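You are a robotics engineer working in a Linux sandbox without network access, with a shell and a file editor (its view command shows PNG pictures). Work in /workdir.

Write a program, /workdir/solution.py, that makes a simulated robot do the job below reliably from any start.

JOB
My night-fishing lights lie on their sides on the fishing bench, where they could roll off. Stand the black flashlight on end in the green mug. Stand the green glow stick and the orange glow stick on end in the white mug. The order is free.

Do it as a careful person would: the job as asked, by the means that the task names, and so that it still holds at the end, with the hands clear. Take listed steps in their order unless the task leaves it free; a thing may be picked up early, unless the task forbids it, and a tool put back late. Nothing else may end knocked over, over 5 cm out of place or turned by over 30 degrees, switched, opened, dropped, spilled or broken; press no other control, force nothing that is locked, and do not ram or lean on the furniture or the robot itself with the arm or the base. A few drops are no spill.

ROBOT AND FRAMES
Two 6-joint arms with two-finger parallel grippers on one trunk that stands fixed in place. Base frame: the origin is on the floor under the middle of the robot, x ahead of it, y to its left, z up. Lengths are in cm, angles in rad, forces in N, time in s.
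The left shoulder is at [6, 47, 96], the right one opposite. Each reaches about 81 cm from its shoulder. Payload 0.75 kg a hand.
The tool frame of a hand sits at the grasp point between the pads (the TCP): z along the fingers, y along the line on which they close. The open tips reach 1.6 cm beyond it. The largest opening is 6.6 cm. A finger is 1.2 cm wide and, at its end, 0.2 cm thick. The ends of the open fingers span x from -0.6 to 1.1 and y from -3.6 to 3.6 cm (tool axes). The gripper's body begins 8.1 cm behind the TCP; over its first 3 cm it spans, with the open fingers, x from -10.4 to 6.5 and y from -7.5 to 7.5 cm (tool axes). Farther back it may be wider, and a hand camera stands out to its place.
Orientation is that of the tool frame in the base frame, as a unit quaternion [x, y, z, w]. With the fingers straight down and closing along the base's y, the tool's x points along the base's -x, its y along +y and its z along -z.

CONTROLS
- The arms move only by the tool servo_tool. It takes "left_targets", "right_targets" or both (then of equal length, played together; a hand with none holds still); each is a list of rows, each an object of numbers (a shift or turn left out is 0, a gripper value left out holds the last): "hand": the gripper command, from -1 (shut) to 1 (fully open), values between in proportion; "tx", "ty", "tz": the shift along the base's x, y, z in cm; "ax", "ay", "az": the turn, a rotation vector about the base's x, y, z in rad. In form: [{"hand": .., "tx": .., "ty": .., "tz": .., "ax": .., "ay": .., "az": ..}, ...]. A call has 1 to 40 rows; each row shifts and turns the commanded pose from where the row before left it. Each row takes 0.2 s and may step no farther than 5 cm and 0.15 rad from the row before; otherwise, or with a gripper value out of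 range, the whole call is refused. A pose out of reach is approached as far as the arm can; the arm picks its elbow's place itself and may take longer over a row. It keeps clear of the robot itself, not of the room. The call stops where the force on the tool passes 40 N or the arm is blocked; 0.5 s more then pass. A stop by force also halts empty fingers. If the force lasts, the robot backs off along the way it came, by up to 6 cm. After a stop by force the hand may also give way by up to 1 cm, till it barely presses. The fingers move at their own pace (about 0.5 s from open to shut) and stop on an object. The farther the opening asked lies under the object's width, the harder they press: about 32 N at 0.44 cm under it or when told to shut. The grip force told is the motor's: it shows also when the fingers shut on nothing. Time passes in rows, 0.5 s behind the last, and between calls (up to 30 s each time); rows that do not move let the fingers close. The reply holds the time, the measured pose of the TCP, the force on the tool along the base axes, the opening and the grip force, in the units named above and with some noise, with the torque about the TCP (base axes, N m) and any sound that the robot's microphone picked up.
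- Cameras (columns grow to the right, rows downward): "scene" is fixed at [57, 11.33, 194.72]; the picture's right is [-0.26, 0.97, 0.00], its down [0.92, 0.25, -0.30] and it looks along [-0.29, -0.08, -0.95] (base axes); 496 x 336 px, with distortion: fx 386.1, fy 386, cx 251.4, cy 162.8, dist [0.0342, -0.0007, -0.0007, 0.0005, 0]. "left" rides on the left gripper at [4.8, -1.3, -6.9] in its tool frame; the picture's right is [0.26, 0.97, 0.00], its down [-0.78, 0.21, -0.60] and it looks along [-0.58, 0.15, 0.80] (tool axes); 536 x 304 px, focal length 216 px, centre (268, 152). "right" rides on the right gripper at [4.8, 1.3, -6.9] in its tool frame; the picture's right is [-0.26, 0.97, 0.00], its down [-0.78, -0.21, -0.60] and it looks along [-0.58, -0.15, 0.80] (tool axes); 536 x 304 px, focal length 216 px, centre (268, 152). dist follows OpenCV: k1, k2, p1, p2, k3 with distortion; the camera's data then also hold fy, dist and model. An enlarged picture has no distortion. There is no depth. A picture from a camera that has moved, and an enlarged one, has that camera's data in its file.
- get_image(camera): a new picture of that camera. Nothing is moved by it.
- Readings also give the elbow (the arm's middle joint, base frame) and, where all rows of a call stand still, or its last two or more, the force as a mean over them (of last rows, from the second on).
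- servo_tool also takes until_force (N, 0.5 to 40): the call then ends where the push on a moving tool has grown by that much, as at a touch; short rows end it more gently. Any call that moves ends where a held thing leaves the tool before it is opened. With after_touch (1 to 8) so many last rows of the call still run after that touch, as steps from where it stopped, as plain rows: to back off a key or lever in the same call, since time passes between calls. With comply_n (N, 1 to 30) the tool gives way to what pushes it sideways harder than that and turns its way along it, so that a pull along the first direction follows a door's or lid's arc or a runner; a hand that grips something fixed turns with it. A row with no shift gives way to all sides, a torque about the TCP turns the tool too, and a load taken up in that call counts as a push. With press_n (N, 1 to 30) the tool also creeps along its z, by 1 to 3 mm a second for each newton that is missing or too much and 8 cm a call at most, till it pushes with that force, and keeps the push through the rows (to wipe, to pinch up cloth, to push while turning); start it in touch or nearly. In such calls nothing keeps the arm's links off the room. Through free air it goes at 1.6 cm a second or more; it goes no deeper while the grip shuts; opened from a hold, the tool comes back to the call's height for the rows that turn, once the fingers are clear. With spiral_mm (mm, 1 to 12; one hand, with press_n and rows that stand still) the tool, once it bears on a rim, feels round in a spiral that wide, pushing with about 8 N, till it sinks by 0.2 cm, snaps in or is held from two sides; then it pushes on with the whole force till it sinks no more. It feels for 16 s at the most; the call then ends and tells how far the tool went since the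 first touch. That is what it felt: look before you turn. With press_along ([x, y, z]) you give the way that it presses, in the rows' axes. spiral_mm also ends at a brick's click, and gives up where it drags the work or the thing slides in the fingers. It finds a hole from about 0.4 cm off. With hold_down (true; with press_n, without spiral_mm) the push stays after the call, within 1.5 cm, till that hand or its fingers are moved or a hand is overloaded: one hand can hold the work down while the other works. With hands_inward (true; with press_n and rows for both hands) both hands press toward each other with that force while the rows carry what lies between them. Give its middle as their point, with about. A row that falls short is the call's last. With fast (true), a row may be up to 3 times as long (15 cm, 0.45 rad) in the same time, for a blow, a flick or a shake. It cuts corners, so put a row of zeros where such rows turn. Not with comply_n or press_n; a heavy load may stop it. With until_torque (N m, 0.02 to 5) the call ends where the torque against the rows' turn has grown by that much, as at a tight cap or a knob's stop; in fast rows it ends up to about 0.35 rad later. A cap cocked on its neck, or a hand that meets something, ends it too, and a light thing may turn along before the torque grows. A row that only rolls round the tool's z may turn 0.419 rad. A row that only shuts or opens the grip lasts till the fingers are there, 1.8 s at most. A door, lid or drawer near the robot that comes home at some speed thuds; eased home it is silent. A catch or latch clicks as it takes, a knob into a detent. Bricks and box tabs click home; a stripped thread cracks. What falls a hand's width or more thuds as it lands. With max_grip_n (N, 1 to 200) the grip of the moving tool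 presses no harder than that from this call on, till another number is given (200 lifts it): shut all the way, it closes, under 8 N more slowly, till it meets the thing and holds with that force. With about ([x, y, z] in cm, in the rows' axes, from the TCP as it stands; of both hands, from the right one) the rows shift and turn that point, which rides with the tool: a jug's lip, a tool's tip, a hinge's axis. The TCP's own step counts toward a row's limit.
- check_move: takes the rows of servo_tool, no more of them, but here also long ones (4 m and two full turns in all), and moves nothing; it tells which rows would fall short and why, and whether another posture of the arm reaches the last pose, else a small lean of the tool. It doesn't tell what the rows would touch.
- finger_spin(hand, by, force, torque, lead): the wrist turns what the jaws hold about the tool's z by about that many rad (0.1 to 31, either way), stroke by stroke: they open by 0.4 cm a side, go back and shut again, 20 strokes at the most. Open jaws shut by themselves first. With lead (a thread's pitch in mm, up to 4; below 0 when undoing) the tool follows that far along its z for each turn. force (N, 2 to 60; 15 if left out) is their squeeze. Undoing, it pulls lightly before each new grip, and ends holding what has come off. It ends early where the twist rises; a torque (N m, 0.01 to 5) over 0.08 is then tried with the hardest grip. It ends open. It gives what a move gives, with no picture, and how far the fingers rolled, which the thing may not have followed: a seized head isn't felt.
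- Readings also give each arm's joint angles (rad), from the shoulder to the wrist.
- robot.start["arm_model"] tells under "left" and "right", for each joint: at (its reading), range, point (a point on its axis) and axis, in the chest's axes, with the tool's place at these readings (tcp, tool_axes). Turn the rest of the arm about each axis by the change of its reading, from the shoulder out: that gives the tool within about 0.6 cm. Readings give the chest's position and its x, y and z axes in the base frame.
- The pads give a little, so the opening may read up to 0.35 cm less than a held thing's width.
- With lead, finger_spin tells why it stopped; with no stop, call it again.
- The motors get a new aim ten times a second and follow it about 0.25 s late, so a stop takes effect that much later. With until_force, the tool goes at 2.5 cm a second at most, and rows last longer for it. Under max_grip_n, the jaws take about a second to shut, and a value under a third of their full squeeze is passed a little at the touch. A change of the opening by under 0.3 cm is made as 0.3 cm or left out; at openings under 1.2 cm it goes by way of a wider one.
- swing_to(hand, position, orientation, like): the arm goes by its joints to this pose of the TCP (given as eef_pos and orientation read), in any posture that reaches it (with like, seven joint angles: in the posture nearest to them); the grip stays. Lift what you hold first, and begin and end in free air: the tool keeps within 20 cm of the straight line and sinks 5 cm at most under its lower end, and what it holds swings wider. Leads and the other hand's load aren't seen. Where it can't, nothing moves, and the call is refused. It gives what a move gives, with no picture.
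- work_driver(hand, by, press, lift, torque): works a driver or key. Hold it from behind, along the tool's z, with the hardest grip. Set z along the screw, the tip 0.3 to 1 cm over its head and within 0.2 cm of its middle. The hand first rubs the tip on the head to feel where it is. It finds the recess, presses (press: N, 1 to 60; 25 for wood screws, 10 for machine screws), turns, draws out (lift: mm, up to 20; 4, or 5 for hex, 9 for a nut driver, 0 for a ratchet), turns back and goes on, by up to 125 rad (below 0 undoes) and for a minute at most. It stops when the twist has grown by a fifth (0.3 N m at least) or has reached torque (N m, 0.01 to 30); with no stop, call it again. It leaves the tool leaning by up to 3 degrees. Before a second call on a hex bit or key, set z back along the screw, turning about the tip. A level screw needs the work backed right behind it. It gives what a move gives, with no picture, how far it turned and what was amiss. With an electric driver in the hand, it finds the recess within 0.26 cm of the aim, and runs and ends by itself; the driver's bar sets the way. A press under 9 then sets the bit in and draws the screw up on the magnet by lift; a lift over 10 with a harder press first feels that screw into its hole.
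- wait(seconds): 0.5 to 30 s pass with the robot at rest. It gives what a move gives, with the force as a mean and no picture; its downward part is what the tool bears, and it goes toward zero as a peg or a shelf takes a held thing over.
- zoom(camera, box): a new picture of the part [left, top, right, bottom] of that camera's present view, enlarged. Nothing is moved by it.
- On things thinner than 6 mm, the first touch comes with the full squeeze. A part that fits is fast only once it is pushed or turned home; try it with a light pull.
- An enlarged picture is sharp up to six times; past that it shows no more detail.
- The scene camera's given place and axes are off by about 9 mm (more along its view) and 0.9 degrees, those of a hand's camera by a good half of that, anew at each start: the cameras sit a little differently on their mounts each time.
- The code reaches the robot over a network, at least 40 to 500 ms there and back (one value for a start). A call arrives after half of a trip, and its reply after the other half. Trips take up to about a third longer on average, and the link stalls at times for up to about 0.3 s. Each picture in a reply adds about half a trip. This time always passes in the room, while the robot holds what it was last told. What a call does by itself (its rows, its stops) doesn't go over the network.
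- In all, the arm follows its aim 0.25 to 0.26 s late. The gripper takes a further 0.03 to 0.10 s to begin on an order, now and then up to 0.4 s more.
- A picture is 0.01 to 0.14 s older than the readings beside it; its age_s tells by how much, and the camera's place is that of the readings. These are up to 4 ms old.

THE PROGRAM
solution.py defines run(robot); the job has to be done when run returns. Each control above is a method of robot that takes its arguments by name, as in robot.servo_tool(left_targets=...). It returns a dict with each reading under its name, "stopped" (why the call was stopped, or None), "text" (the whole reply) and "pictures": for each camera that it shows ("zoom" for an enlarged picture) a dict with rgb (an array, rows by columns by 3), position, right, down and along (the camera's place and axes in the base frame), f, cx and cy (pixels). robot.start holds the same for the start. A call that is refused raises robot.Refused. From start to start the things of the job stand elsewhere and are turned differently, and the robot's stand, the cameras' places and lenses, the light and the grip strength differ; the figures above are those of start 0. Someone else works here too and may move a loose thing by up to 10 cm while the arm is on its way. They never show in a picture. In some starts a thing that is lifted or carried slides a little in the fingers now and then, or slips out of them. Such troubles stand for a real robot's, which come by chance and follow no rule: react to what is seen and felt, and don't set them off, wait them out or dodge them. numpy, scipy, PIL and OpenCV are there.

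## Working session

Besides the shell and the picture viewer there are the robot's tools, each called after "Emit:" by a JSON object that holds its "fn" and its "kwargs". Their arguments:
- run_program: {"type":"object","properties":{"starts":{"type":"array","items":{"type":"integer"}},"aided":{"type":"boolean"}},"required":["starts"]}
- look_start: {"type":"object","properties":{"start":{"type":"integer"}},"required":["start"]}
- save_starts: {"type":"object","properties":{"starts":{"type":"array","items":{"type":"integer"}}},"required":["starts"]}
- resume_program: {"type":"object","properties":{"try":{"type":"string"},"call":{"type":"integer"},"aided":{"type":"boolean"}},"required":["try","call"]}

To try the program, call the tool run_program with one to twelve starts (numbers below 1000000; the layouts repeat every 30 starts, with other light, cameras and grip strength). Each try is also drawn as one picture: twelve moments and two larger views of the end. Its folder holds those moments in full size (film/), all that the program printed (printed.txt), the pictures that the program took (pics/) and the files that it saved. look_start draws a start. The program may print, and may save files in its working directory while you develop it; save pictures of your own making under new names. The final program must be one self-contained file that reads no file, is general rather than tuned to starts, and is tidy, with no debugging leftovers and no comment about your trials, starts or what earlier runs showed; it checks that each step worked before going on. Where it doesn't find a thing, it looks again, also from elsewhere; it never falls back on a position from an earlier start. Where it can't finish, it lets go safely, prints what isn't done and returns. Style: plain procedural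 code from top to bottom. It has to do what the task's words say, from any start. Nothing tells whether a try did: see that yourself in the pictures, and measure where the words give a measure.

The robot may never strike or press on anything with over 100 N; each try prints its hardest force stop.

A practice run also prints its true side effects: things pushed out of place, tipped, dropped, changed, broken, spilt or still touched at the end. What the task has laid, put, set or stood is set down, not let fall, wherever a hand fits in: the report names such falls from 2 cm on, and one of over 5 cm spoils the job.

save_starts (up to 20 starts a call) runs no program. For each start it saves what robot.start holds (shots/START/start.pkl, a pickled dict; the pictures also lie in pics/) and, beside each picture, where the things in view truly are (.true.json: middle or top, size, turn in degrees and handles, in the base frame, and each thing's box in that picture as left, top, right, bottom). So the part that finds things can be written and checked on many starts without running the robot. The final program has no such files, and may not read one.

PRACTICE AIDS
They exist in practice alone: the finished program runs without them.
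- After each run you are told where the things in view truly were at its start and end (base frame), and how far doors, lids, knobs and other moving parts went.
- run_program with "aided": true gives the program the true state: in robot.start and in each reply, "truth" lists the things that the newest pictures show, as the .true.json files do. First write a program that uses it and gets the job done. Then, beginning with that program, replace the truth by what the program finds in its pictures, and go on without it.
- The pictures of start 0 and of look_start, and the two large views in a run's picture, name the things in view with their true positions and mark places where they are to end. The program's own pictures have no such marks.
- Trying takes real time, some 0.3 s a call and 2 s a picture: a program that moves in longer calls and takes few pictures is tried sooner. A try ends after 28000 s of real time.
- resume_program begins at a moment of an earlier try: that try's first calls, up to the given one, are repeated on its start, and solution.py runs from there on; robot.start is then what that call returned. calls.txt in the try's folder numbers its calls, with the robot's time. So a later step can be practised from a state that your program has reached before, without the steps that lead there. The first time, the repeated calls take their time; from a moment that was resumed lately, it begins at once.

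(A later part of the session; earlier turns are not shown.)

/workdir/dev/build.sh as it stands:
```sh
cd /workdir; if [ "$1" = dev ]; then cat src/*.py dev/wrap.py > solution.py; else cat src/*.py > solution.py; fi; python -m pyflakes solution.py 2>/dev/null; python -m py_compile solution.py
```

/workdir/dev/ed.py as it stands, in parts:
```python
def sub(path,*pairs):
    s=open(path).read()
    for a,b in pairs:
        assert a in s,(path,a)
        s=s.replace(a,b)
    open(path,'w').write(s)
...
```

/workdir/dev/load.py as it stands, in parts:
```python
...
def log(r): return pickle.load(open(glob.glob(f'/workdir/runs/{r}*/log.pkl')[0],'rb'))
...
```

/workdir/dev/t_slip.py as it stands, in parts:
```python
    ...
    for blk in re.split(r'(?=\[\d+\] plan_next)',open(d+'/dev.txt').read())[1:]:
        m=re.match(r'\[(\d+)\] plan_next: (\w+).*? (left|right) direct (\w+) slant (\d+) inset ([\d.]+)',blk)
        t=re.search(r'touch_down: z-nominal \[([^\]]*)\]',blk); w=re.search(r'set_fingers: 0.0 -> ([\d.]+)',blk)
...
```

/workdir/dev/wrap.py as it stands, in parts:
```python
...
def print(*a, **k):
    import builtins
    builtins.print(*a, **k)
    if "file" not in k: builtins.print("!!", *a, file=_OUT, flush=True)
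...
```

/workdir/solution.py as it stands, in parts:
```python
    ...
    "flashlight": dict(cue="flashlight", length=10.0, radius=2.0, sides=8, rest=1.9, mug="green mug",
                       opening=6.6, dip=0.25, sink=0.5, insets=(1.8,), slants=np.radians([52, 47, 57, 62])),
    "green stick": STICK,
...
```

```bash
cd /workdir && ls -t dev | head -30 && cat dev/wrap.py && cat dev/sum.sh && ls runs | tail -15 && cat dev/ed.py
```

```text
e21.py
v.png
sol_018.py
e20.py
e19.py
t_lift.py
wrap.py
e18.py
sol_017.py
e17.py
t_phantom3.py
t_phantom2.py
t_phantom.py
sol_016.py
e16.py
t_above.py
t_drops.py
sol_015.py
t_below4.py
hovers.pkl
src_012
t_slip.py
t_xfer.py
sum.sh
sol_012.py
v1.png
worlds.py
t_lying.py
t_mount.py
t_held.py

# ======== dev logger
import pickle, time as _time, sys as _sys
np.set_printoptions(precision=2, suppress=True, linewidth=200)
_run, _LOG, _FITS, _OUT = run, [], [], open("dev.txt", "w")
def _p(*a): print(*a, file=_OUT, flush=True)
def print(*a, **k):
    import builtins
    builtins.print(*a, **k)
    if "file" not in k: builtins.print("!!", *a, file=_OUT, flush=True)
class _R:
    def __init__(s, robot): s.r, s.start, s.Refused = robot, robot.start, robot.Refused
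    def __getattr__(s, name):
        def call(**k):
            out = getattr(s.r, name)(**k); _LOG.append((name, k, out))
            if out.get("stopped"): print("   STOPPED", len(_LOG) - 1, out["stopped"])
            return out
        return call
def _watch(name, show):
    f = globals()[name]
    def g(*a, **k):
        r = f(*a, **k); s = show(r, *a, **k)
        if s: _p(f"[{len(_LOG)-1}] {name}:", s)
        return r
    globals()[name] = g
def _idx(view):
    return [i for i, l in enumerate(_LOG) if any(p["rgb"] is view["rgb"] for p in l[2].get("pictures", {}).values())][-1]
def _fit(r, view, corners, tag):
    _FITS.append((_idx(view), tag, project(view, place(r[0], corners)), r[1:], np.packbits(view["hidden"])))
    return None if view["f"] > 300 else f"{tag} {r[0][0]} z{r[0][1][:,2]} q {np.array(r[1:])}"
_watch("fit_light", lambda r, view, name, *a, **k: _fit(r, view, light_corners(name), name))
_watch("fit_mug", lambda r, view, *a, **k: _fit(r, view, np.vstack([ring(MUG_RADIUS), ring(MUG_RADIUS) - 9.5 * UP]), "mug"))
_watch("fit_mug_below", lambda r, view, *a, **k: _fit(r, view, mug_corners(), "mug"))
_watch("survey", lambda r, robot, w: str({n: p[0] for n, p in w["things"].items()}).replace("array", "") + str(w["standing"]))
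_watch("calibrate_scene", lambda r, robot, w, arms: f"{r} {w['scene_shift']} {[round(a['mount_fit'],2) for a in arms.values()]}")
_watch("mug_below", lambda r, *a: str(r))
_watch("lower_into_mug", lambda r, *a: str(r))
_watch("locate_mug", lambda r, arm, *a: f"{r} twist {np.degrees(turn_vector(arm['twist']))}")
_watch("plan_next", lambda p, w: p and f"{p['name']} {p['hand']} direct {p['direct']} slant {np.degrees(p['slant']):.0f} inset {p['inset']} y {p['grip'][1][:,1]} score {p['score']:.1f} lift {p['lift'].round()}")
_watch("go_to", lambda r, robot, arm, pose, *a, **k: f"{r} {pose[0]} err {arm['read'][0]-pose[0]} {np.degrees(np.linalg.norm(turn_vector(tool_pose(arm)[1]@pose[1].T))):.1f} misses {[round(float(np.linalg.norm(l[2][arm['hand']+'_eef_pos']-pose[0])),2) for l in itertools.takewhile(lambda l: l[0]=='servo_tool', _LOG[::-1][:4])][::-1]}")
_watch("swing", lambda r, robot, w, arm, *a: f"{r} {arm['read'][0]} q {posture(arm)}")
_watch("set_fingers", lambda r, robot, arm, o: f"{o:.1f} -> {arm['width']} at {arm['read'][0]} F {_LOG[-2][2].get(arm['hand']+'_contact_force')} play {1000*arm['play']}")
_watch("see_held", lambda r, robot, arm, *a: f"{r[1]} tip in light {place(inverse(arm['held'][1]), TIP)} slant {np.degrees(np.arccos(arm['held'][1][1][2,2])):.0f}")
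_watch("touch_down", lambda r, robot, arm, pose, *a: f"z-nominal {[round(l[2][arm['hand']+'_eef_pos'][2]-float(pose[0][2]),2) for l in _LOG[-10:] if l[0]=='servo_tool']} Fz {[l[2][arm['hand']+'_contact_force'][2] for l in _LOG[-4:] if l[0]=='servo_tool']}")
_watch("note_if_standing", lambda r, *a: str(r))
def run(robot):
    _LOG.append(("start", {}, robot.start)); t = _time.time()
    try: _run(_R(robot))
    finally:
        pickle.dump(_LOG, open("log.pkl", "wb")); pickle.dump(_FITS, open("fits.pkl", "wb")); _p("real time", round(_time.time() - t), "cpu", round(_time.process_time()))
import copy as _copy
_STATES = []
def _keep(name, grab):
    f = globals()[name]
    def g(*a, **k):
        arm, extra = grab(*a, **k)
        _STATES.append(dict(fn=name, i=len(_LOG), arm=_copy.deepcopy({x: y for x, y in arm.items() if x != "view"}), **_copy.deepcopy(extra)))
        return f(*a, **k)
    globals()[name] = g
_keep("see_held", lambda robot, arm, *a: (arm, {}))
_keep("note_if_standing", lambda arm, view, w, name: (arm, dict(things=w["things"], standing=w["standing"], name=name)))
_keep("locate_mug", lambda arm, view, w, name, reach: (arm, dict(things=w["things"], standing=w["standing"], name=name, reach=reach)))
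_keep("release_pose", lambda w, arm: (arm, dict(things=w["things"], standing=w["standing"])))
_keep("plan_next", lambda w: ({}, dict(world=w)))
_keep("see_lying", lambda robot, arm, plan, light, reach: (arm, dict(plan=plan, light=light, reach=reach)))
_keep("view_from_above", lambda robot, w, arm: (arm, dict(things=w["things"], shift=w["scene_shift"])))
_run2 = run
def run(robot):
    try: _run2(robot)
    finally: pickle.dump(_STATES, open("states.pkl", "wb"))
# sum.sh RUN: short story of each start
for d in /workdir/runs/$1_start*; do echo "== $(basename $d)"; grep -E "plan_next|!!|real time|Error" $d/dev.txt | grep -v "stands in" | sed -e 's/plan_next: //' -e 's/; the commanded pose.*//' | cut -c1-110; done
017_start7
017_start8
017_start9
018_start102
018_start106
018_start107
018_start108
018_start110
018_start114
018_start115
018_start116
018_start117
018_start27
018_start94
018_start98
def sub(path,*pairs):
    s=open(path).read()
    for a,b in pairs:
        assert a in s,(path,a)
        s=s.replace(a,b)
    open(path,'w').write(s)
def between(path,a,b,new):
    s=open(path).read(); i=s.index(a); j=s.index(b,i) if b else len(s)
    open(path,'w').write(s[:i]+new+s[j:])
A,B,C,D,E,F=['/workdir/src/'+n+'.py' for n in ('a_head','b_vision','c_plan','d_motion','e_survey','f_job')]
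```

```bash
cd /workdir && cat src/b_vision.py
```

```text
# ---------------------------------------------------------------- pictures

def ramp(value, low, high):
    return np.clip((value - low) / (high - low), 0, 1)


def camera_pose(picture):
    axes = np.column_stack([picture["right"], picture["down"], picture["along"]])
    return np.array(picture["position"], float), Rotation.from_matrix(axes).as_matrix()


def make_view(picture):
    """A picture's camera data and its colour cues, each taken relative to the bench's wood."""
    rgb = cv2.GaussianBlur(picture["rgb"].astype(np.float32), (0, 0), 0.6)
    greenish = np.log((rgb[..., 1] + 10) / (rgb[..., 0] + 10))
    clipped = rgb[..., :2].max(2) > 248
    # Where wood is overexposed, its red and green are restored from its blue.
    burnt = ramp(rgb[..., :1], 246, 252) * ramp(rgb[..., 2:], 238, 222)
    rgb += burnt * np.maximum(rgb[..., 2:] * np.float32([1.6, 1.38, 1]) - rgb, 0)
    logs = np.log(rgb + 10)
    r, g, b = logs.transpose(2, 0, 1)
    wood = (r - b > 0.3) & (r - b < 0.7) & (g < r) & (g > r - 0.3) & (r > 4.8)
    wood_colour = np.median(logs[wood], 0) if wood.sum() > 500 else np.log([200, 170, 122])
    r, g, b = (logs - wood_colour.astype(np.float32)).transpose(2, 0, 1)
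    bright, warm, cool = (r + g + b) / 3, r - b, (g + b) / 2 - r
    peak = np.maximum(r, g)
    vivid = ramp(np.where(clipped, np.maximum(peak, 0.1), peak) - b, 0.15, 0.8)
    stick = vivid * ramp(peak, -0.75, -0.45) * ramp(warm, -0.15, 0)
    # Seen along its length a stick looks pale, and only its hue tells it from wood, mug and fingers.
    lime = ramp(g - r + 0.5 * (g - b), 0.04, 0.4) * ramp(g - r, 0.05, 0.2)
    lime *= 1 - ramp(g - r, 0.35, 0.5) * ramp(warm, 0.1, -0.05)
    cues = {
        "flashlight": ramp(-bright, 0.25, 1.2) * ramp(g - r, 0.45, 0.3) * ramp(warm, 0.3, 0.1),
        "stick": stick,
        "green stick": np.maximum(lime, stick * clipped * ramp(greenish, -0.08, -0.02)),
        "orange stick": np.maximum(ramp(r - g, 0.03, 0.25), stick * clipped * ramp(greenish, -0.03, -0.1)),
        "green": ramp(g - r, 0.25, 0.45) * ramp(warm, 0.25, 0.1),
        "grey": ramp(warm, -0.12, -0.25) * ramp(g - r, 0.4, 0.28),
        "wood": ramp(cool, 0.16, 0.08) * ramp(warm, 0.4, 0.28) * ramp(g - r, 0.16, 0.08) * ramp(bright, -0.9, -0.7),
        "cool": ramp(cool, 0.0, 0.28),
        "shade": -bright,
        "rough": ramp(cv2.morphologyEx(bright, cv2.MORPH_GRADIENT, np.ones((3, 3), np.uint8)), 0.15, 0.4),
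    }
    return dict(picture, cues=cues, hidden=np.zeros(wood.shape, np.uint8), pose=camera_pose(picture))


def project(view, points):
    """Columns and rows at which points of the base frame show."""
    local = place(inverse(view["pose"]), points)
    depth = np.maximum(local[..., 2], 0.3)
    x, y = local[..., 0] / depth, local[..., 1] / depth
    if "dist" in view:
        k1, k2, p1, p2, k3 = view["dist"]
        rr = np.minimum(x * x + y * y, 2.0)
        scale = 1 + rr * (k1 + rr * (k2 + rr * k3))
        x, y = (x * scale + 2 * p1 * x * y + p2 * (rr + 2 * x * x),
                y * scale + 2 * p2 * x * y + p1 * (rr + 2 * y * y))
    return np.stack([view["cx"] - 0.5 + view["f"] * x, view["cy"] - 0.5 + view.get("fy", view["f"]) * y], -1)


def sample(image, pixels, outside=0.0):
    return map_coordinates(image, [pixels[..., 1], pixels[..., 0]], order=1, cval=outside, output=np.float32)


def hide(view, points, margin=3):
    """Mark the part of the view that a convex body covers."""
    hull = cv2.convexHull(np.clip(project(view, points), -1e4, 1e4).round().astype(np.int32))
    cv2.fillConvexPoly(view["hidden"], hull, 1)
    cv2.polylines(view["hidden"], [hull], True, 1, 2 * margin + 1)


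def silhouette(view, pose, corners, cue, count=100):
    """Points spread over a convex body's outline, with their outward directions in the picture."""
    pixels = project(view, place(pose, corners))
    order = cv2.convexHull(pixels.astype(np.float32), returnPoints=False).ravel()
    edges = pixels[np.roll(order, -1)] - pixels[order]
    ends = np.r_[0, np.cumsum(np.linalg.norm(edges, axis=1))]
    spots = np.interp((np.arange(count) + 0.5) / count * ends[-1], ends, np.arange(len(ends)))
    edge, part = spots.astype(int), (spots % 1)[:, None]
    first, second = corners[order[edge]], corners[np.roll(order, -1)[edge]]
    depths = [np.maximum(place(chain(inverse(view["pose"]), pose), c)[:, 2:], 0.3) for c in (first, second)]
    part = part * depths[0] / (part * depths[0] + (1 - part) * depths[1])
    outward = unit(edges[edge][:, ::-1] * [1, -1])
    return first + part * (second - first), outward, cue


def find_edges(view, pose, outline, reach):
    """Search across an outline for the steepest fall of its cue; gives offsets and weights."""
    points, outward, cue = outline
    steps = np.arange(-reach - 1.5, reach + 1.6, 0.5)
    pixels = project(view, place(pose, points))[:, None] + steps[:, None] * outward[:, None]
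    profile = sample(view["cues"][cue], pixels)
    covered = sample(view["hidden"], pixels, 1.0) > 0
    fall = np.where(covered[:, :-4] | covered[:, 4:], 0, profile[:, :-4] - profile[:, 4:])
    steps = steps[2:-2]
    best = 1 + np.argmax((fall * (1 - 0.3 * (steps / reach) ** 2))[:, 1:-1], 1)
    before, peak, after = (fall[np.arange(len(best)), best + k] for k in (-1, 0, 1))
    shift = np.clip(0.5 * (before - after) / np.minimum(before - 2 * peak + after, -1e-6), -1, 1)
    return steps[best] + 0.5 * shift, ramp(peak, 0.08, 0.3), ~covered[:, covered.shape[1] // 2]


def fit_pose(view, outlines, pose, shift_sd, turn_sd, reach):
    """Move a pose until its outlines lie on the picture's edges.

    shift_sd (base axes) and turn_sd (body axes) say how far it may be from the given pose.
    Gives the pose and the number of outline points on an edge, over all and over the unhidden ones.
    """
    def moved(x):
        return pose[0] + x[:3], pose[1] @ turn(x[3:])

    stiffness = 1 / np.r_[np.ones(3) * shift_sd, np.ones(3) * turn_sd]
    x = np.zeros(6)
    for span in np.maximum(2.5, reach * 0.7 ** np.arange(9)):
        parts = outlines(moved(x))
        found = [find_edges(view, moved(x), part, span) for part in parts]
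        points, outward = (np.vstack([part[k] for part in parts]) for k in (0, 1))
        offset, strength, visible = (np.concatenate([part[k] for part in found]) for k in range(3))

        def across(x):
            return np.sum(project(view, place(moved(x), points)) * outward, 1)

        goal = across(x) + offset
        for tolerance in (span, span / 2.5, span / 5, span / 5):
            miss = goal - across(x)
            slope = np.column_stack([(across(x + 1e-4 * e) - across(x)) / 1e-4 for e in np.eye(6)])
            weight = strength / (1 + (miss / tolerance) ** 2) / span ** 2
            x = x + np.linalg.solve(slope.T @ (weight[:, None] * slope) + np.diag(stiffness ** 2),
                                    slope.T @ (weight * miss) - stiffness ** 2 * x)
    on_edge = np.sum((strength > 0.3) & (abs(goal - across(x)) < 1.2))
    return moved(x), on_edge / len(points), on_edge / max(visible.sum(), 1)


def light_outline(view, pose, corners, cue):
    """A light's outline, with enough points on each end to tell where it is."""
    points, outward, _ = silhouette(view, pose, corners, cue, 600)
    part = np.round(points[:, 2] / corners[:, 2].max() * 0.5001)
    groups = [group for group in (np.flatnonzero(part == end) for end in (-1, 0, 1)) if len(group)]
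    counts = [max(18, len(group) // 8) for group in groups]
    chosen = np.concatenate([group[np.arange(count) * len(group) // count] for group, count in zip(groups, counts)])
    return points[chosen], outward[chosen], cue


def light_colour(view, name, cue, pose, grown):
    """The mean of a cue along a line that runs outside a light's outline, or inside it."""
    pixels = project(view, place(pose, light_outline(view, pose, light_corners(name, grown), cue)[0]))
    seen = sample(view["hidden"], pixels, 1.0) == 0
    return np.sum(sample(view["cues"][cue], pixels) * seen) / (seen.sum() + 4)


def light_contrast(view, name, cue, pose):
    return light_colour(view, name, cue, pose, -0.3) - light_colour(view, name, cue, pose, 0.6)


def fit_light(view, name, cue, guesses, shift_sd, tilt_sd, reach):
    """Fit a light's prism from the likeliest of some poses, turned both to a face and to an edge."""
    corners = light_corners(name)
    guesses = sorted(guesses, key=lambda pose: -light_contrast(view, name, cue, pose))
    fits = [fit_pose(view, lambda at: [light_outline(view, at, corners, cue)], (pose[0], pose[1] @ turn(roll * UP)),
                     shift_sd, np.r_[np.ones(2) * tilt_sd, 0.15], reach)
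            for pose in guesses[:2] for roll in (0, np.pi / LIGHTS[name]["sides"])]
    return max(fits, key=lambda fit: fit[1])


def nearby(pose, reach, angle):
    """Poses of a lying light all round a given one."""
    steps = np.linspace(-reach, reach, 7)
    return [(place(pose, [0, across, along]), turn(swivel * UP) @ pose[1])
            for across in steps for along in 1.5 * steps for swivel in (-angle, 0, angle)]


def fit_mug(view, pose, shift_sd, tilt_sd, reach):
    """Fit a mug by its outline and the edge of its floor; its frame is at the middle of the rim."""
    floor = ring(MUG_BORE) - UP * (MUG_RIM - MUG_FLOOR)

    def outlines(at):
        points, outward, cue = silhouette(view, at, floor, "shade", 50)
        eye = place(inverse(at), view["pose"][0])
        at_rim = points + (eye - points) * (points[:, 2:] / (points[:, 2:] - eye[2]))
        seen = np.linalg.norm(at_rim, axis=1) < MUG_BORE - 0.3
        return [silhouette(view, at, mug_corners(), "cool"), (points[seen], outward[seen], cue)]

    return fit_pose(view, outlines, pose, shift_sd, [tilt_sd, tilt_sd, 1e-3], reach)


def fit_mug_below(view, mug, reach):
    """Fit a mug that shows only in part, past the dark fingers, from the likeliest places within reach."""
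    dark = cv2.dilate((view["cues"]["flashlight"] > 0.9).astype(np.uint8), np.ones((7, 7), np.uint8))
    view = dict(view, hidden=view["hidden"] | dark)
    points, outward, _ = silhouette(view, mug, mug_corners(), "cool")
    off_handle = (points[:, 0] < 0) | (abs(points[:, 1]) > 1.2)
    steps = np.arange(-reach, reach, 0.15)
    shifts = np.array([shift for shift in itertools.product(steps, steps, [0]) if np.linalg.norm(shift) < reach])
    outline, bore, lip = (project(view, place(mug, line) + shifts[:, None])
                          for line in (points[off_handle], ring(MUG_BORE - 0.4, 100), ring(MUG_BORE + 0.2, 100)))
    pairs = [("cool", outline - span * outward[off_handle], outline + span * outward[off_handle]) for span in (2, 5)]
    score, fits = -0.5 * np.linalg.norm(shifts, axis=1), []
    for cue, inner, outer in pairs + [("shade", bore, lip)]:
        seen = sample(view["hidden"], inner, 1.0) + sample(view["hidden"], outer, 1.0) == 0
        contrast = sample(view["cues"][cue], inner) - sample(view["cues"][cue], outer)
        score += np.sum((np.clip(contrast, -0.3, 0.5) - 0.1) * seen, 1)

    def outlines(at):
        return [silhouette(view, at, mug_corners(), "cool"), silhouette(view, at, ring(MUG_BORE), "shade", 50)]

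    for _ in range(3):
        best = shifts[np.argmax(score)]
        score[np.linalg.norm(shifts - best, axis=1) < 0.5] = -np.inf
        fits.append(fit_pose(view, outlines, (mug[0] + best, np.eye(3)), [0.5, 0.5, 0.3], [0.035, 0.035, 1e-3], 5))
    return max(fits, key=lambda fit: fit[1])


def overhead(view, cue, height, area, cell):
    """A cue mapped onto a level plane, with the mask of what the camera sees of that plane."""
    x, y = np.meshgrid(np.arange(area[0], area[1], cell), np.arange(area[2], area[3], cell), indexing="ij")
    points = np.dstack([x, y, np.full(x.shape, height)])
    pixels = project(view, points)
    seen = (sample(view["hidden"], pixels, 1.0) == 0).astype(np.float32)
    return sample(view["cues"][cue], pixels) * seen, seen, points


def around(point, reach):
    return point[0] - reach, point[0] + reach, point[1] - reach, point[1] + reach


def mean_under(image, shape):
    return cv2.filter2D(image, -1, shape.astype(np.float32) / shape.sum(), borderType=cv2.BORDER_CONSTANT)


def spot_lights(view, name, edge, count, cell=0.25):
    """The likeliest poses of a light of this kind lying on the bench: its colour in the midst of wood."""
    light = LIGHTS[name]
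    colour, seen, points = overhead(view, light["cue"], BENCH + light["rest"], (edge + 0.5, *BENCH_AREA[1:]), cell)
    wood = overhead(view, "wood", BENCH + light["rest"], (edge + 0.5, *BENCH_AREA[1:]), cell)[0]
    grid = np.mgrid[-38:39, -38:39] * cell
    headings, scores = np.arange(0, np.pi, np.pi / 36), []
    for heading in headings:
        along = abs(grid[0] * np.cos(heading) + grid[1] * np.sin(heading)) - light["length"] / 2
        across = abs(grid[1] * np.cos(heading) - grid[0] * np.sin(heading)) - light["radius"]
        gap = np.maximum(along, across)
        body, border = gap < -0.15, (gap > 0.7) & (gap < 2.0)
        contrast = mean_under(colour, body) - mean_under(colour, border)
        scores.append(contrast * ramp(mean_under(wood, border) / (mean_under(seen, border) + 0.02), 0.45, 0.7))
    score, best, poses = np.max(scores, 0), np.argmax(scores, 0), []
    while len(poses) < count and score.max() > 0.2:
        at = np.unravel_index(np.argmax(score), score.shape)
        poses.append(lying(points[at], headings[best[at]]))
        x, y, z = np.moveaxis(abs(place(inverse(poses[-1]), points)), -1, 0)
        score[(y < light["radius"] + 1.0) & (z < light["length"])] = 0
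    return poses


def spot_mugs(view, area, count, cell=0.2):
    """The likeliest places of mug rims within an area: a bright lip round grey, in the midst of wood."""
    grey, seen, points = overhead(view, "grey", MUG_RIM, area, cell)
    wood, green, stick, shade = (overhead(view, cue, MUG_RIM, area, cell)[0]
                                 for cue in ("wood", "green", "stick", "shade"))
    radius, shade = np.hypot(*np.mgrid[-27:28, -27:28]) * cell, np.minimum(shade, 0.5)

    def band(image, inner, outer):
        shape = (radius >= inner) & (radius < outer)
        return mean_under(image, shape) / np.maximum(mean_under(seen * (1 - stick), shape), 0.45)

    lip = band(shade, 2.6, 3.3) - band(shade, MUG_BORE, MUG_RADIUS - 0.1)
    score = band(grey, 2.2, 3.5) * ramp(band(wood + green, 4.1, 5.0), 0.1, 0.9) * (0.5 + ramp(lip, -0.2, 0.4) / 2)
    spots = []
    while len(spots) < count and score.max() > 0.15:
        centre = points[np.unravel_index(np.argmax(score), score.shape)]
        spots.append(((centre, np.eye(3)), score.max()))
        score[np.linalg.norm(points - centre, axis=2) < 2 * MUG_BORE] = 0
    return spots


def bench_edge(view):
    """The x of the bench's front edge."""
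    wood, seen, points = overhead(view, "wood", BENCH, BENCH_AREA, CLUTTER_CELL)
    share = wood.sum(1) / (seen.sum(1) + 1)
    return points[np.argmax(share > 0.6 * share.max()), 0, 0]


def map_clutter(view, things):
    """Distance maps to whatever else covers the bench, split into big (tall) and small (low) things."""
    known = dict(view, hidden=view["hidden"].copy())
    for name, pose in things.items():
        if name in MUGS:
            hide(known, place(pose, mug_corners(1.3)))
            hide(known, place(pose, list(itertools.product((3, 8.5), (-1.5, 1.5), (0, -8)))))
        else:
            hide(known, place(pose, light_corners(name)), margin=5)
    wood, seen, points = overhead(view, "wood", CLUTTER_PLANE, BENCH_AREA, CLUTTER_CELL)
    rough, uncovered, _ = overhead(known, "rough", CLUTTER_PLANE, BENCH_AREA, CLUTTER_CELL)
    x, edge = points[..., 0], bench_edge(view)
    unknown = (seen > 0) & (uncovered > 0) & (x > edge + 3)
    other, rough = (((wood < 0.5) & unknown).astype(np.uint8), ((rough > 0.3) & unknown).astype(np.uint8))

    def disc(radius):
        return cv2.getStructuringElement(cv2.MORPH_ELLIPSE, (int(radius / CLUTTER_CELL) * 2 + 1,) * 2)

    other = cv2.morphologyEx(other, cv2.MORPH_OPEN, disc(0.5))
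    big = cv2.morphologyEx(cv2.morphologyEx(other, cv2.MORPH_CLOSE, disc(0.5)), cv2.MORPH_OPEN, disc(2.5))
    tall = (cv2.dilate(big, disc(5)) * other > 0) | ((seen == 0) & (x > edge + 27))
    rough = cv2.morphologyEx(cv2.morphologyEx(rough, cv2.MORPH_CLOSE, disc(1.0)), cv2.MORPH_OPEN, disc(1.0))
    low = (rough > 0) | ((seen == 0) & (x > edge))

    def distance(mask):
        return CLUTTER_CELL * cv2.distanceTransform((~mask).astype(np.uint8), cv2.DIST_L2, 5)

    return dict(eye=view["pose"][0], origin=points[0, 0], edge=edge, tall=distance(tall), low=distance(low))
```

```bash
cd /workdir && cat dev/e21.py; cat dev/t_drops.py; cat dev/load.py; grep -h "touch_down" runs/018_start1*/dev.txt | cut -c1-190 | head -40
```

```text
exec(open('/workdir/dev/ed.py').read())
between(D,"def touch_down","def swing",'''def touch_down(robot, arm, pose, depth, way=-UP):
    """Lower the tool to a pose and on along a way, to a depth or till it stalls behind its command; then ease off."""
    aim, free, least_lag, stalled = pose[0][2], follow(robot, arm, [pose], 0.5), 0.1, False
    while free and aim > pose[0][2] - depth + 0.1 and arm["read"][0][2] - aim < least_lag + (0.4 if stalled else 0.9):
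        position, rotation = tool_pose(arm)
        least_lag = min(least_lag, position[2] - aim)
        aim, free = aim - 0.25, follow(robot, arm, [(position - 0.25 * way / way[2], rotation)])
        stalled = position[2] - arm["read"][0][2] < 0.05
    if free:
        ease_off(robot, arm, UP * min(0.0, aim - arm["read"][0][2]))


''')
import sys; exec(open('/workdir/dev/load.py').read())
for d in sorted(glob.glob(f'/workdir/runs/{sys.argv[1]}')):
    try: L=pickle.load(open(d+'/log.pkl','rb'))
    except Exception: continue
    def lights(r): return [t for t in r['truth'] if t['name'] in ('glow stick','flashlight')]
    for i,(n,k,r) in enumerate(L):
        if 'left the tool' in (r.get('stopped') or ''):
            h='right' if 'right_targets' in k else 'left'
            sc=[j for j,l in enumerate(L) if l[1].get('camera')=='scene' and l[0]=='get_image' and 'truth' in l[2]]
            if not sc: continue
            a=lights(L[max(j for j in sc if j<i)][2]); b=lights(L[min(j for j in sc if j>i)][2])
            f=lambda A,B:[(t['name'][0],t['centre'],t['yaw']) for t in A if all(np.linalg.norm(np.subtract(t['centre'],u['centre']))>.15 for u in B)]
            print(d[14:],i,r['stopped'][11:17],r[h+'_eef_pos'],f(a,b),'->',f(b,a))
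import glob, pickle, json, time
exec(''.join(open(f).read() for f in sorted(glob.glob('/workdir/src/*.py'))))
np.set_printoptions(precision=2,suppress=True,linewidth=200)
def shot(s): return pickle.load(open(f'/workdir/shots/{s}/start.pkl','rb'))
def named(T):
    o={}
    st=sorted([t for t in T if t['name']=='glow stick'],key=lambda t:t['centre'][1]); mg=sorted([t for t in T if t['name']=='mug'],key=lambda t:t['centre'][1])
    for t in T:
        if t['name']=='flashlight': o['flashlight']=lying(t['centre'],np.radians(t['yaw']))
    if len(st)==2:
        for n,t in zip(('green stick','orange stick'),st): o[n]=lying(t['centre'],np.radians(t['yaw']))
    if len(mg)==2:
        for n,t in zip(MUGS,mg):
            a=np.radians(t['yaw']); c=np.array(t['centre'])-1.87*level(a); c[2]=MUG_RIM; o[n]=(c,turn(a*UP))
    return o
def truth(s): return named(json.load(open(f'/workdir/shots/{s}/pics/000_scene.true.json'))['things'])
def drawhull(im,view,pose,corners,col=(255,0,255),K=1):
    px=(project(view,place(pose,corners))+.5)*K-.5
    cv2.polylines(im,[cv2.convexHull((np.clip(px,-1e4,1e4)*8).astype(np.int32))],True,col,1,cv2.LINE_AA,3)
def tile(ims,n,path='/workdir/dev/v.png'):
    H=max(i.shape[0] for i in ims); W=max(i.shape[1] for i in ims); o=np.zeros((H*((len(ims)+n-1)//n),W*n,3),np.uint8)
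    for k,i in enumerate(ims):
        if i.ndim==2: i=np.dstack([np.clip(i*255,0,255).astype(np.uint8)]*3)
        o[k//n*H:k//n*H+i.shape[0],k%n*W:k%n*W+i.shape[1]]=i
    cv2.imwrite(path,o[:,:,::-1])
def log(r): return pickle.load(open(glob.glob(f'/workdir/runs/{r}*/log.pkl')[0],'rb'))
class Replay:
    """serves logged pictures in order"""
    def __init__(s,L,i=1): s.L,s.i,s.start=L,i,L[0][2]
    def nxt(s,name):
        while s.L[s.i][0]!=name: s.i+=1
        s.i+=1; return s.L[s.i-1][2]
    def get_image(s,**k): return s.nxt('get_image')
    def zoom(s,**k): return s.nxt('zoom')
    def servo_tool(s,**k): return s.nxt('servo_tool')
[24] touch_down: z-nominal [3.97, 1.83, 0.37, 0.48, 0.47, 0.07, -0.11, -0.03] Fz [-4.7, 5.5, 6.3, -3.7]
[41] touch_down: z-nominal [9.9, 5.9, 5.81, 0.83, -0.0, -0.27, -0.52, -0.52] Fz [5.7, 5.4, 5.5, -3.3]
[70] touch_down: z-nominal [0.45, 0.61, 0.71, 0.01, -0.13, -0.38, -0.38, -0.41, -0.34] Fz [5.5, 12.4, 17.6, -2.6]
[95] touch_down: z-nominal [0.65, 0.65, 0.18, -0.07, -0.4, -0.66, -0.68, -0.69, -0.68] Fz [6.2, 6.9, 7.4, -2.8]
[122] touch_down: z-nominal [2.1, 0.78, 0.7, 0.12, -0.15, -0.29, -0.29, -0.28, -0.11] Fz [10.4, 13.2, 18.4, -0.2]
[145] touch_down: z-nominal [4.82, 2.41, 0.7, 0.46, 0.41, 0.31, 0.34] Fz [5.2, 0.2, 4.1, -5.3]
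[170] touch_down: z-nominal [2.87, 0.82, 0.64, 0.05, -0.18, -0.37, -0.38, -0.36, -0.24] Fz [9.0, 10.9, 17.6, -3.4]
[196] touch_down: z-nominal [0.72, -0.09, -0.19, -0.42, -0.66, -0.92, -1.02, -1.04, -1.03] Fz [4.8, 6.0, 8.3, -2.6]
[40] touch_down: z-nominal [2.32, 0.89, 0.42, 0.8, 0.97, -0.06, -0.33, -0.36] Fz [-8.7, -1.7, -1.7, -3.0]
[57] touch_down: z-nominal [10.3, 5.88, 1.16, 0.53, 0.16, -0.19, -0.17, -0.18] Fz [4.7, 5.1, 6.2, -3.2]
[86] touch_down: z-nominal [2.48, 0.7, 0.52, 0.93, 0.95, -0.14, -0.19, -0.2, -0.2] Fz [0.8, 4.5, 8.3, -1.7]
[106] touch_down: z-nominal [5.18, 5.63, 5.82, 0.12, 2.06, 0.6, 0.58, 0.89] Fz [-2.0, 2.2, 1.4, -4.9]
[139] touch_down: z-nominal [0.62, 0.63, 0.18, -0.17, -0.35, -0.58, -0.71, -0.94, -1.01, -1.0] Fz [3.3, 3.8, 4.7, -2.6]
[190] touch_down: z-nominal [6.12, 5.53, 5.71, 1.05, 0.56, 0.1, 0.11, 0.1, 0.11] Fz [5.5, 6.8, 8.6, -3.8]
[24] touch_down: z-nominal [4.17, 1.61, 0.52, 0.53, 0.61, 0.01, -0.24, -0.25] Fz [1.7, 1.9, 3.5, -1.5]
[43] touch_down: z-nominal [6.24, 5.79, 6.04, 0.87, 0.55, 0.27, 0.26, 0.24] Fz [-3.2, 6.6, 8.4, -5.9]
[69] touch_down: z-nominal [2.68, 0.72, 0.67, 0.24, 0.01, -0.16, -0.16, -0.15] Fz [0.4, -0.4, 3.4, -6.5]
[91] touch_down: z-nominal [5.8, 0.71, 0.68, 0.02, -0.16, -0.34, -0.36, -0.35, -0.35] Fz [4.6, 7.4, 6.7, -2.4]
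[122] touch_down: z-nominal [0.66, 0.59, 0.48, 0.5, -0.14, -0.37, -0.57, -0.57, -0.58, -0.57] Fz [3.2, 4.5, 6.6, -3.2]
[169] touch_down: z-nominal [6.19, 5.91, 0.8, 0.04, -0.22, -0.27, -0.27, -0.27] Fz [6.0, 7.8, 7.8, -4.9]
[23] touch_down: z-nominal [4.46, 1.93, 0.66, 0.6, 0.11, -0.28, -0.2] Fz [-0.3, 6.7, 3.6, -0.6]
[43] touch_down: z-nominal [6.03, 6.08, 5.85, 0.54, 0.76, 0.04, -0.17, -0.4, -0.49] Fz [5.6, 5.5, 5.0, -6.5]
[70] touch_down: z-nominal [2.57, 0.66, 0.67, -0.0, -0.17, -0.2, -0.2, -0.19] Fz [2.1, 4.7, 6.9, 0.3]
[90] touch_down: z-nominal [6.19, 0.82, -0.06, -0.32, -0.59, -0.66, -0.67, -0.66] Fz [5.3, 6.3, 8.1, -2.5]
[120] touch_down: z-nominal [0.64, 0.64, -0.07, -0.23, -0.51, -0.76, -0.79, -0.8, -0.78] Fz [1.5, 8.9, 8.0, -4.5]
[150] touch_down: z-nominal [0.78, 0.71, 0.05, -0.16, -0.37, -0.64, -0.92, -1.17, -1.18, -1.14] Fz [1.2, 1.9, 5.6, -0.1]
[173] touch_down: z-nominal [6.03, 0.63, 0.66, 0.19, -0.07, -0.34, -0.35, -0.32, -0.3] Fz [5.9, 7.8, 8.2, -4.0]
[27] touch_down: z-nominal [2.72, 0.76, 0.76, -0.02, -0.31, -0.56, -0.62, -0.6, -0.6] Fz [2.0, 5.3, 8.8, -3.2]
[49] touch_down: z-nominal [6.07, 0.67, 0.66, 0.06, -0.07, -0.08, -0.08, -0.08] Fz [7.9, 9.5, 9.9, -2.8]
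[75] touch_down: z-nominal [2.76, 0.7, 0.56, 0.09, -0.17, -0.43, -0.44, -0.45, -0.31] Fz [6.3, 9.4, 12.6, -3.2]
[98] touch_down: z-nominal [5.15, 6.34, 5.56, 0.44, 0.87, 0.16, 0.16, 0.15, 0.17] Fz [3.9, 7.2, 6.8, -0.5]
[121] touch_down: z-nominal [4.61, 1.91, 0.67, 0.55, 0.07, -0.07, -0.02] Fz [5.1, 2.2, 2.5, -2.4]
[142] touch_down: z-nominal [5.82, 5.94, 6.1, 0.63, 0.71, -0.12, -0.44, -0.62, -0.68] Fz [4.8, 5.0, 5.3, -3.6]
[24] touch_down: z-nominal [4.28, 1.75, 0.6, 0.68, 0.69, -0.03, -0.29, -0.33] Fz [-2.3, 7.3, 5.8, -2.3]
[44] touch_down: z-nominal [6.36, 6.03, 0.77, 0.62, 0.06, -0.08, -0.34, -0.5] Fz [4.5, 6.3, 6.0, -5.1]
[71] touch_down: z-nominal [2.38, 0.64, 0.62, 0.01, -0.26, -0.25, -0.25, -0.25] Fz [0.8, 2.4, 3.8, -2.2]
[90] touch_down: z-nominal [10.0, 6.45, 5.97, 0.96, 0.84, 0.83, 0.84] Fz [6.1, 4.7, 12.5, -1.8]
[121] touch_down: z-nominal [0.84, 0.52, 0.51, 0.19, -0.05, -0.33, -0.35, -0.36, -0.29] Fz [7.5, 12.8, 17.6, -4.3]
[152] touch_down: z-nominal [5.53, 5.63, 1.09, 0.43, 0.74, 0.17, 0.17, 0.16, 0.15] Fz [7.5, 8.2, 10.5, -3.7]
[28] touch_down: z-nominal [2.4, 0.75, 0.73, 0.07, -0.16, -0.37, -0.42, -0.43, -0.4] Fz [2.5, 7.9, 10.9, -5.7]
```

```bash
cd /workdir && cat > dev/t_rel.py <<'E'
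import sys; exec(open('/workdir/dev/load.py').read())
import re
for d in sorted(glob.glob(f'/workdir/runs/{sys.argv[1]}')):
    try: L=pickle.load(open(d+'/log.pkl','rb'))
    except Exception: continue
    txt=open(d+'/dev.txt').read().split('\n'); cur=None
    for j,t in enumerate(txt):
        if 'plan_next' in t: cur=t.split('plan_next: ')[1].split()[0]
        if 'lower_into_mug: True' in t:
            i=int(re.match(r'\[(\d+)\]',t).group(1)); h='right' if 'right_targets' in L[i][1] else 'left'
            k=max(k for k in range(i) if L[k][1].get('camera')==h and L[k][2].get('truth'))
            nm='flashlight' if cur=='flashlight' else 'glow stick'
            p0=np.array(L[k][2]['pictures'][h]['position'])
            e0=np.array([l for l in L[:k] if l[0]=='servo_tool'][-1][2][h+'_eef_pos']); e1=np.array(L[i][2][h+'_eef_pos'])
            T=[t for t in L[k][2]['truth'] if t['name']==nm]
            if not T: print(d[14:],cur,'not in view'); continue
            c=max(T,key=lambda t:t['centre'][2])['centre']
            m0=[t['centre'] for t in L[k][2]['truth'] if t['name']=='mug']
            k2=min(k for k in range(i,len(L)) if L[k][1].get('camera')==h)
            m1=[t['centre'] for t in L[k2][2].get('truth',[]) if t['name']=='mug']
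            near=lambda M: min(M,key=lambda m:np.linalg.norm(np.subtract(m,c)[:2])) if M else [np.nan]*3
            print(d[14:],cur,'height %.2f'%(c[2]+e1[2]-e0[2]-(93.7 if cur=='flashlight' else 95.7)),'mug moved %.2f'%np.linalg.norm(np.subtract(near(m0),near(m1))), [x for x in txt[j-1:j] if 'touch_down' in x][0][-90:])
E
python dev/t_rel.py '018*' | grep flashlight
```

```text
018_start102 flashlight height 0.97 mug moved 0.00 down: z-nominal [9.9, 5.9, 5.81, 0.83, -0.0, -0.27, -0.52, -0.52] Fz [5.7, 5.4, 5.5, -3.3]
018_start106 flashlight height 1.34 mug moved 0.10 wn: z-nominal [10.3, 5.88, 1.16, 0.53, 0.16, -0.19, -0.17, -0.18] Fz [4.7, 5.1, 6.2, -3.2]
018_start107 flashlight height 0.90 mug moved 0.00 down: z-nominal [6.24, 5.79, 6.04, 0.87, 0.55, 0.27, 0.26, 0.24] Fz [-3.2, 6.6, 8.4, -5.9]
018_start108 flashlight height 0.96 mug moved 0.00 -nominal [6.03, 6.08, 5.85, 0.54, 0.76, 0.04, -0.17, -0.4, -0.49] Fz [5.6, 5.5, 5.0, -6.5]
018_start110 flashlight height 1.22 mug moved 0.00 nominal [5.82, 5.94, 6.1, 0.63, 0.71, -0.12, -0.44, -0.62, -0.68] Fz [4.8, 5.0, 5.3, -3.6]
018_start114 flashlight height 1.07 mug moved 0.00 own: z-nominal [6.36, 6.03, 0.77, 0.62, 0.06, -0.08, -0.34, -0.5] Fz [4.5, 6.3, 6.0, -5.1]
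018_start115 flashlight height 0.84 mug moved 0.00 z-nominal [5.84, 5.57, 5.8, 1.05, 0.5, 0.16, -0.19, -0.38, -0.46] Fz [5.2, 6.3, 4.7, -4.4]
018_start116 flashlight height 1.18 mug moved 0.10 nominal [5.65, 5.75, 0.79, 0.41, 0.65, 0.08, -0.16, -0.44, -0.47] Fz [6.0, 5.3, 4.3, -3.9]
018_start117 flashlight height 0.21 mug moved 0.00 -nominal [6.25, 6.0, 0.4, 0.93, 0.73, -0.04, -0.26, -0.29, -0.29] Fz [5.9, 6.1, 8.1, -4.4]
018_start27 flashlight height 0.45 mug moved 0.00 : z-nominal [6.08, 5.62, 6.01, 0.69, -0.03, -0.24, -0.61, -0.64] Fz [-2.3, 6.7, 5.4, -4.6]
018_start94 flashlight height 1.22 mug moved 0.20 wn: z-nominal [5.84, 5.82, 0.7, 0.74, -0.12, -0.32, -0.46, -0.46] Fz [5.1, 5.4, 5.1, -2.6]
018_start98 flashlight height 1.28 mug moved 0.10 -nominal [5.89, 5.71, 5.9, 0.72, 0.51, 0.09, -0.15, -0.39, -0.52] Fz [4.4, 4.2, 4.6, -4.8]
```

```bash
cd /workdir && python - <<'E'
exec(open('/workdir/dev/ed.py').read())
sub(A,("dip=0.25, sink=0.5,","dip=0.25, sink=1.0,"))
E
sh dev/build.sh dev && cp solution.py dev/sol_019.py; ls runs | grep 017
```

```text
017_start10
017_start11
017_start12
017_start19
017_start2
017_start23
017_start27
017_start3
017_start5
017_start7
017_start8
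017_start9
```

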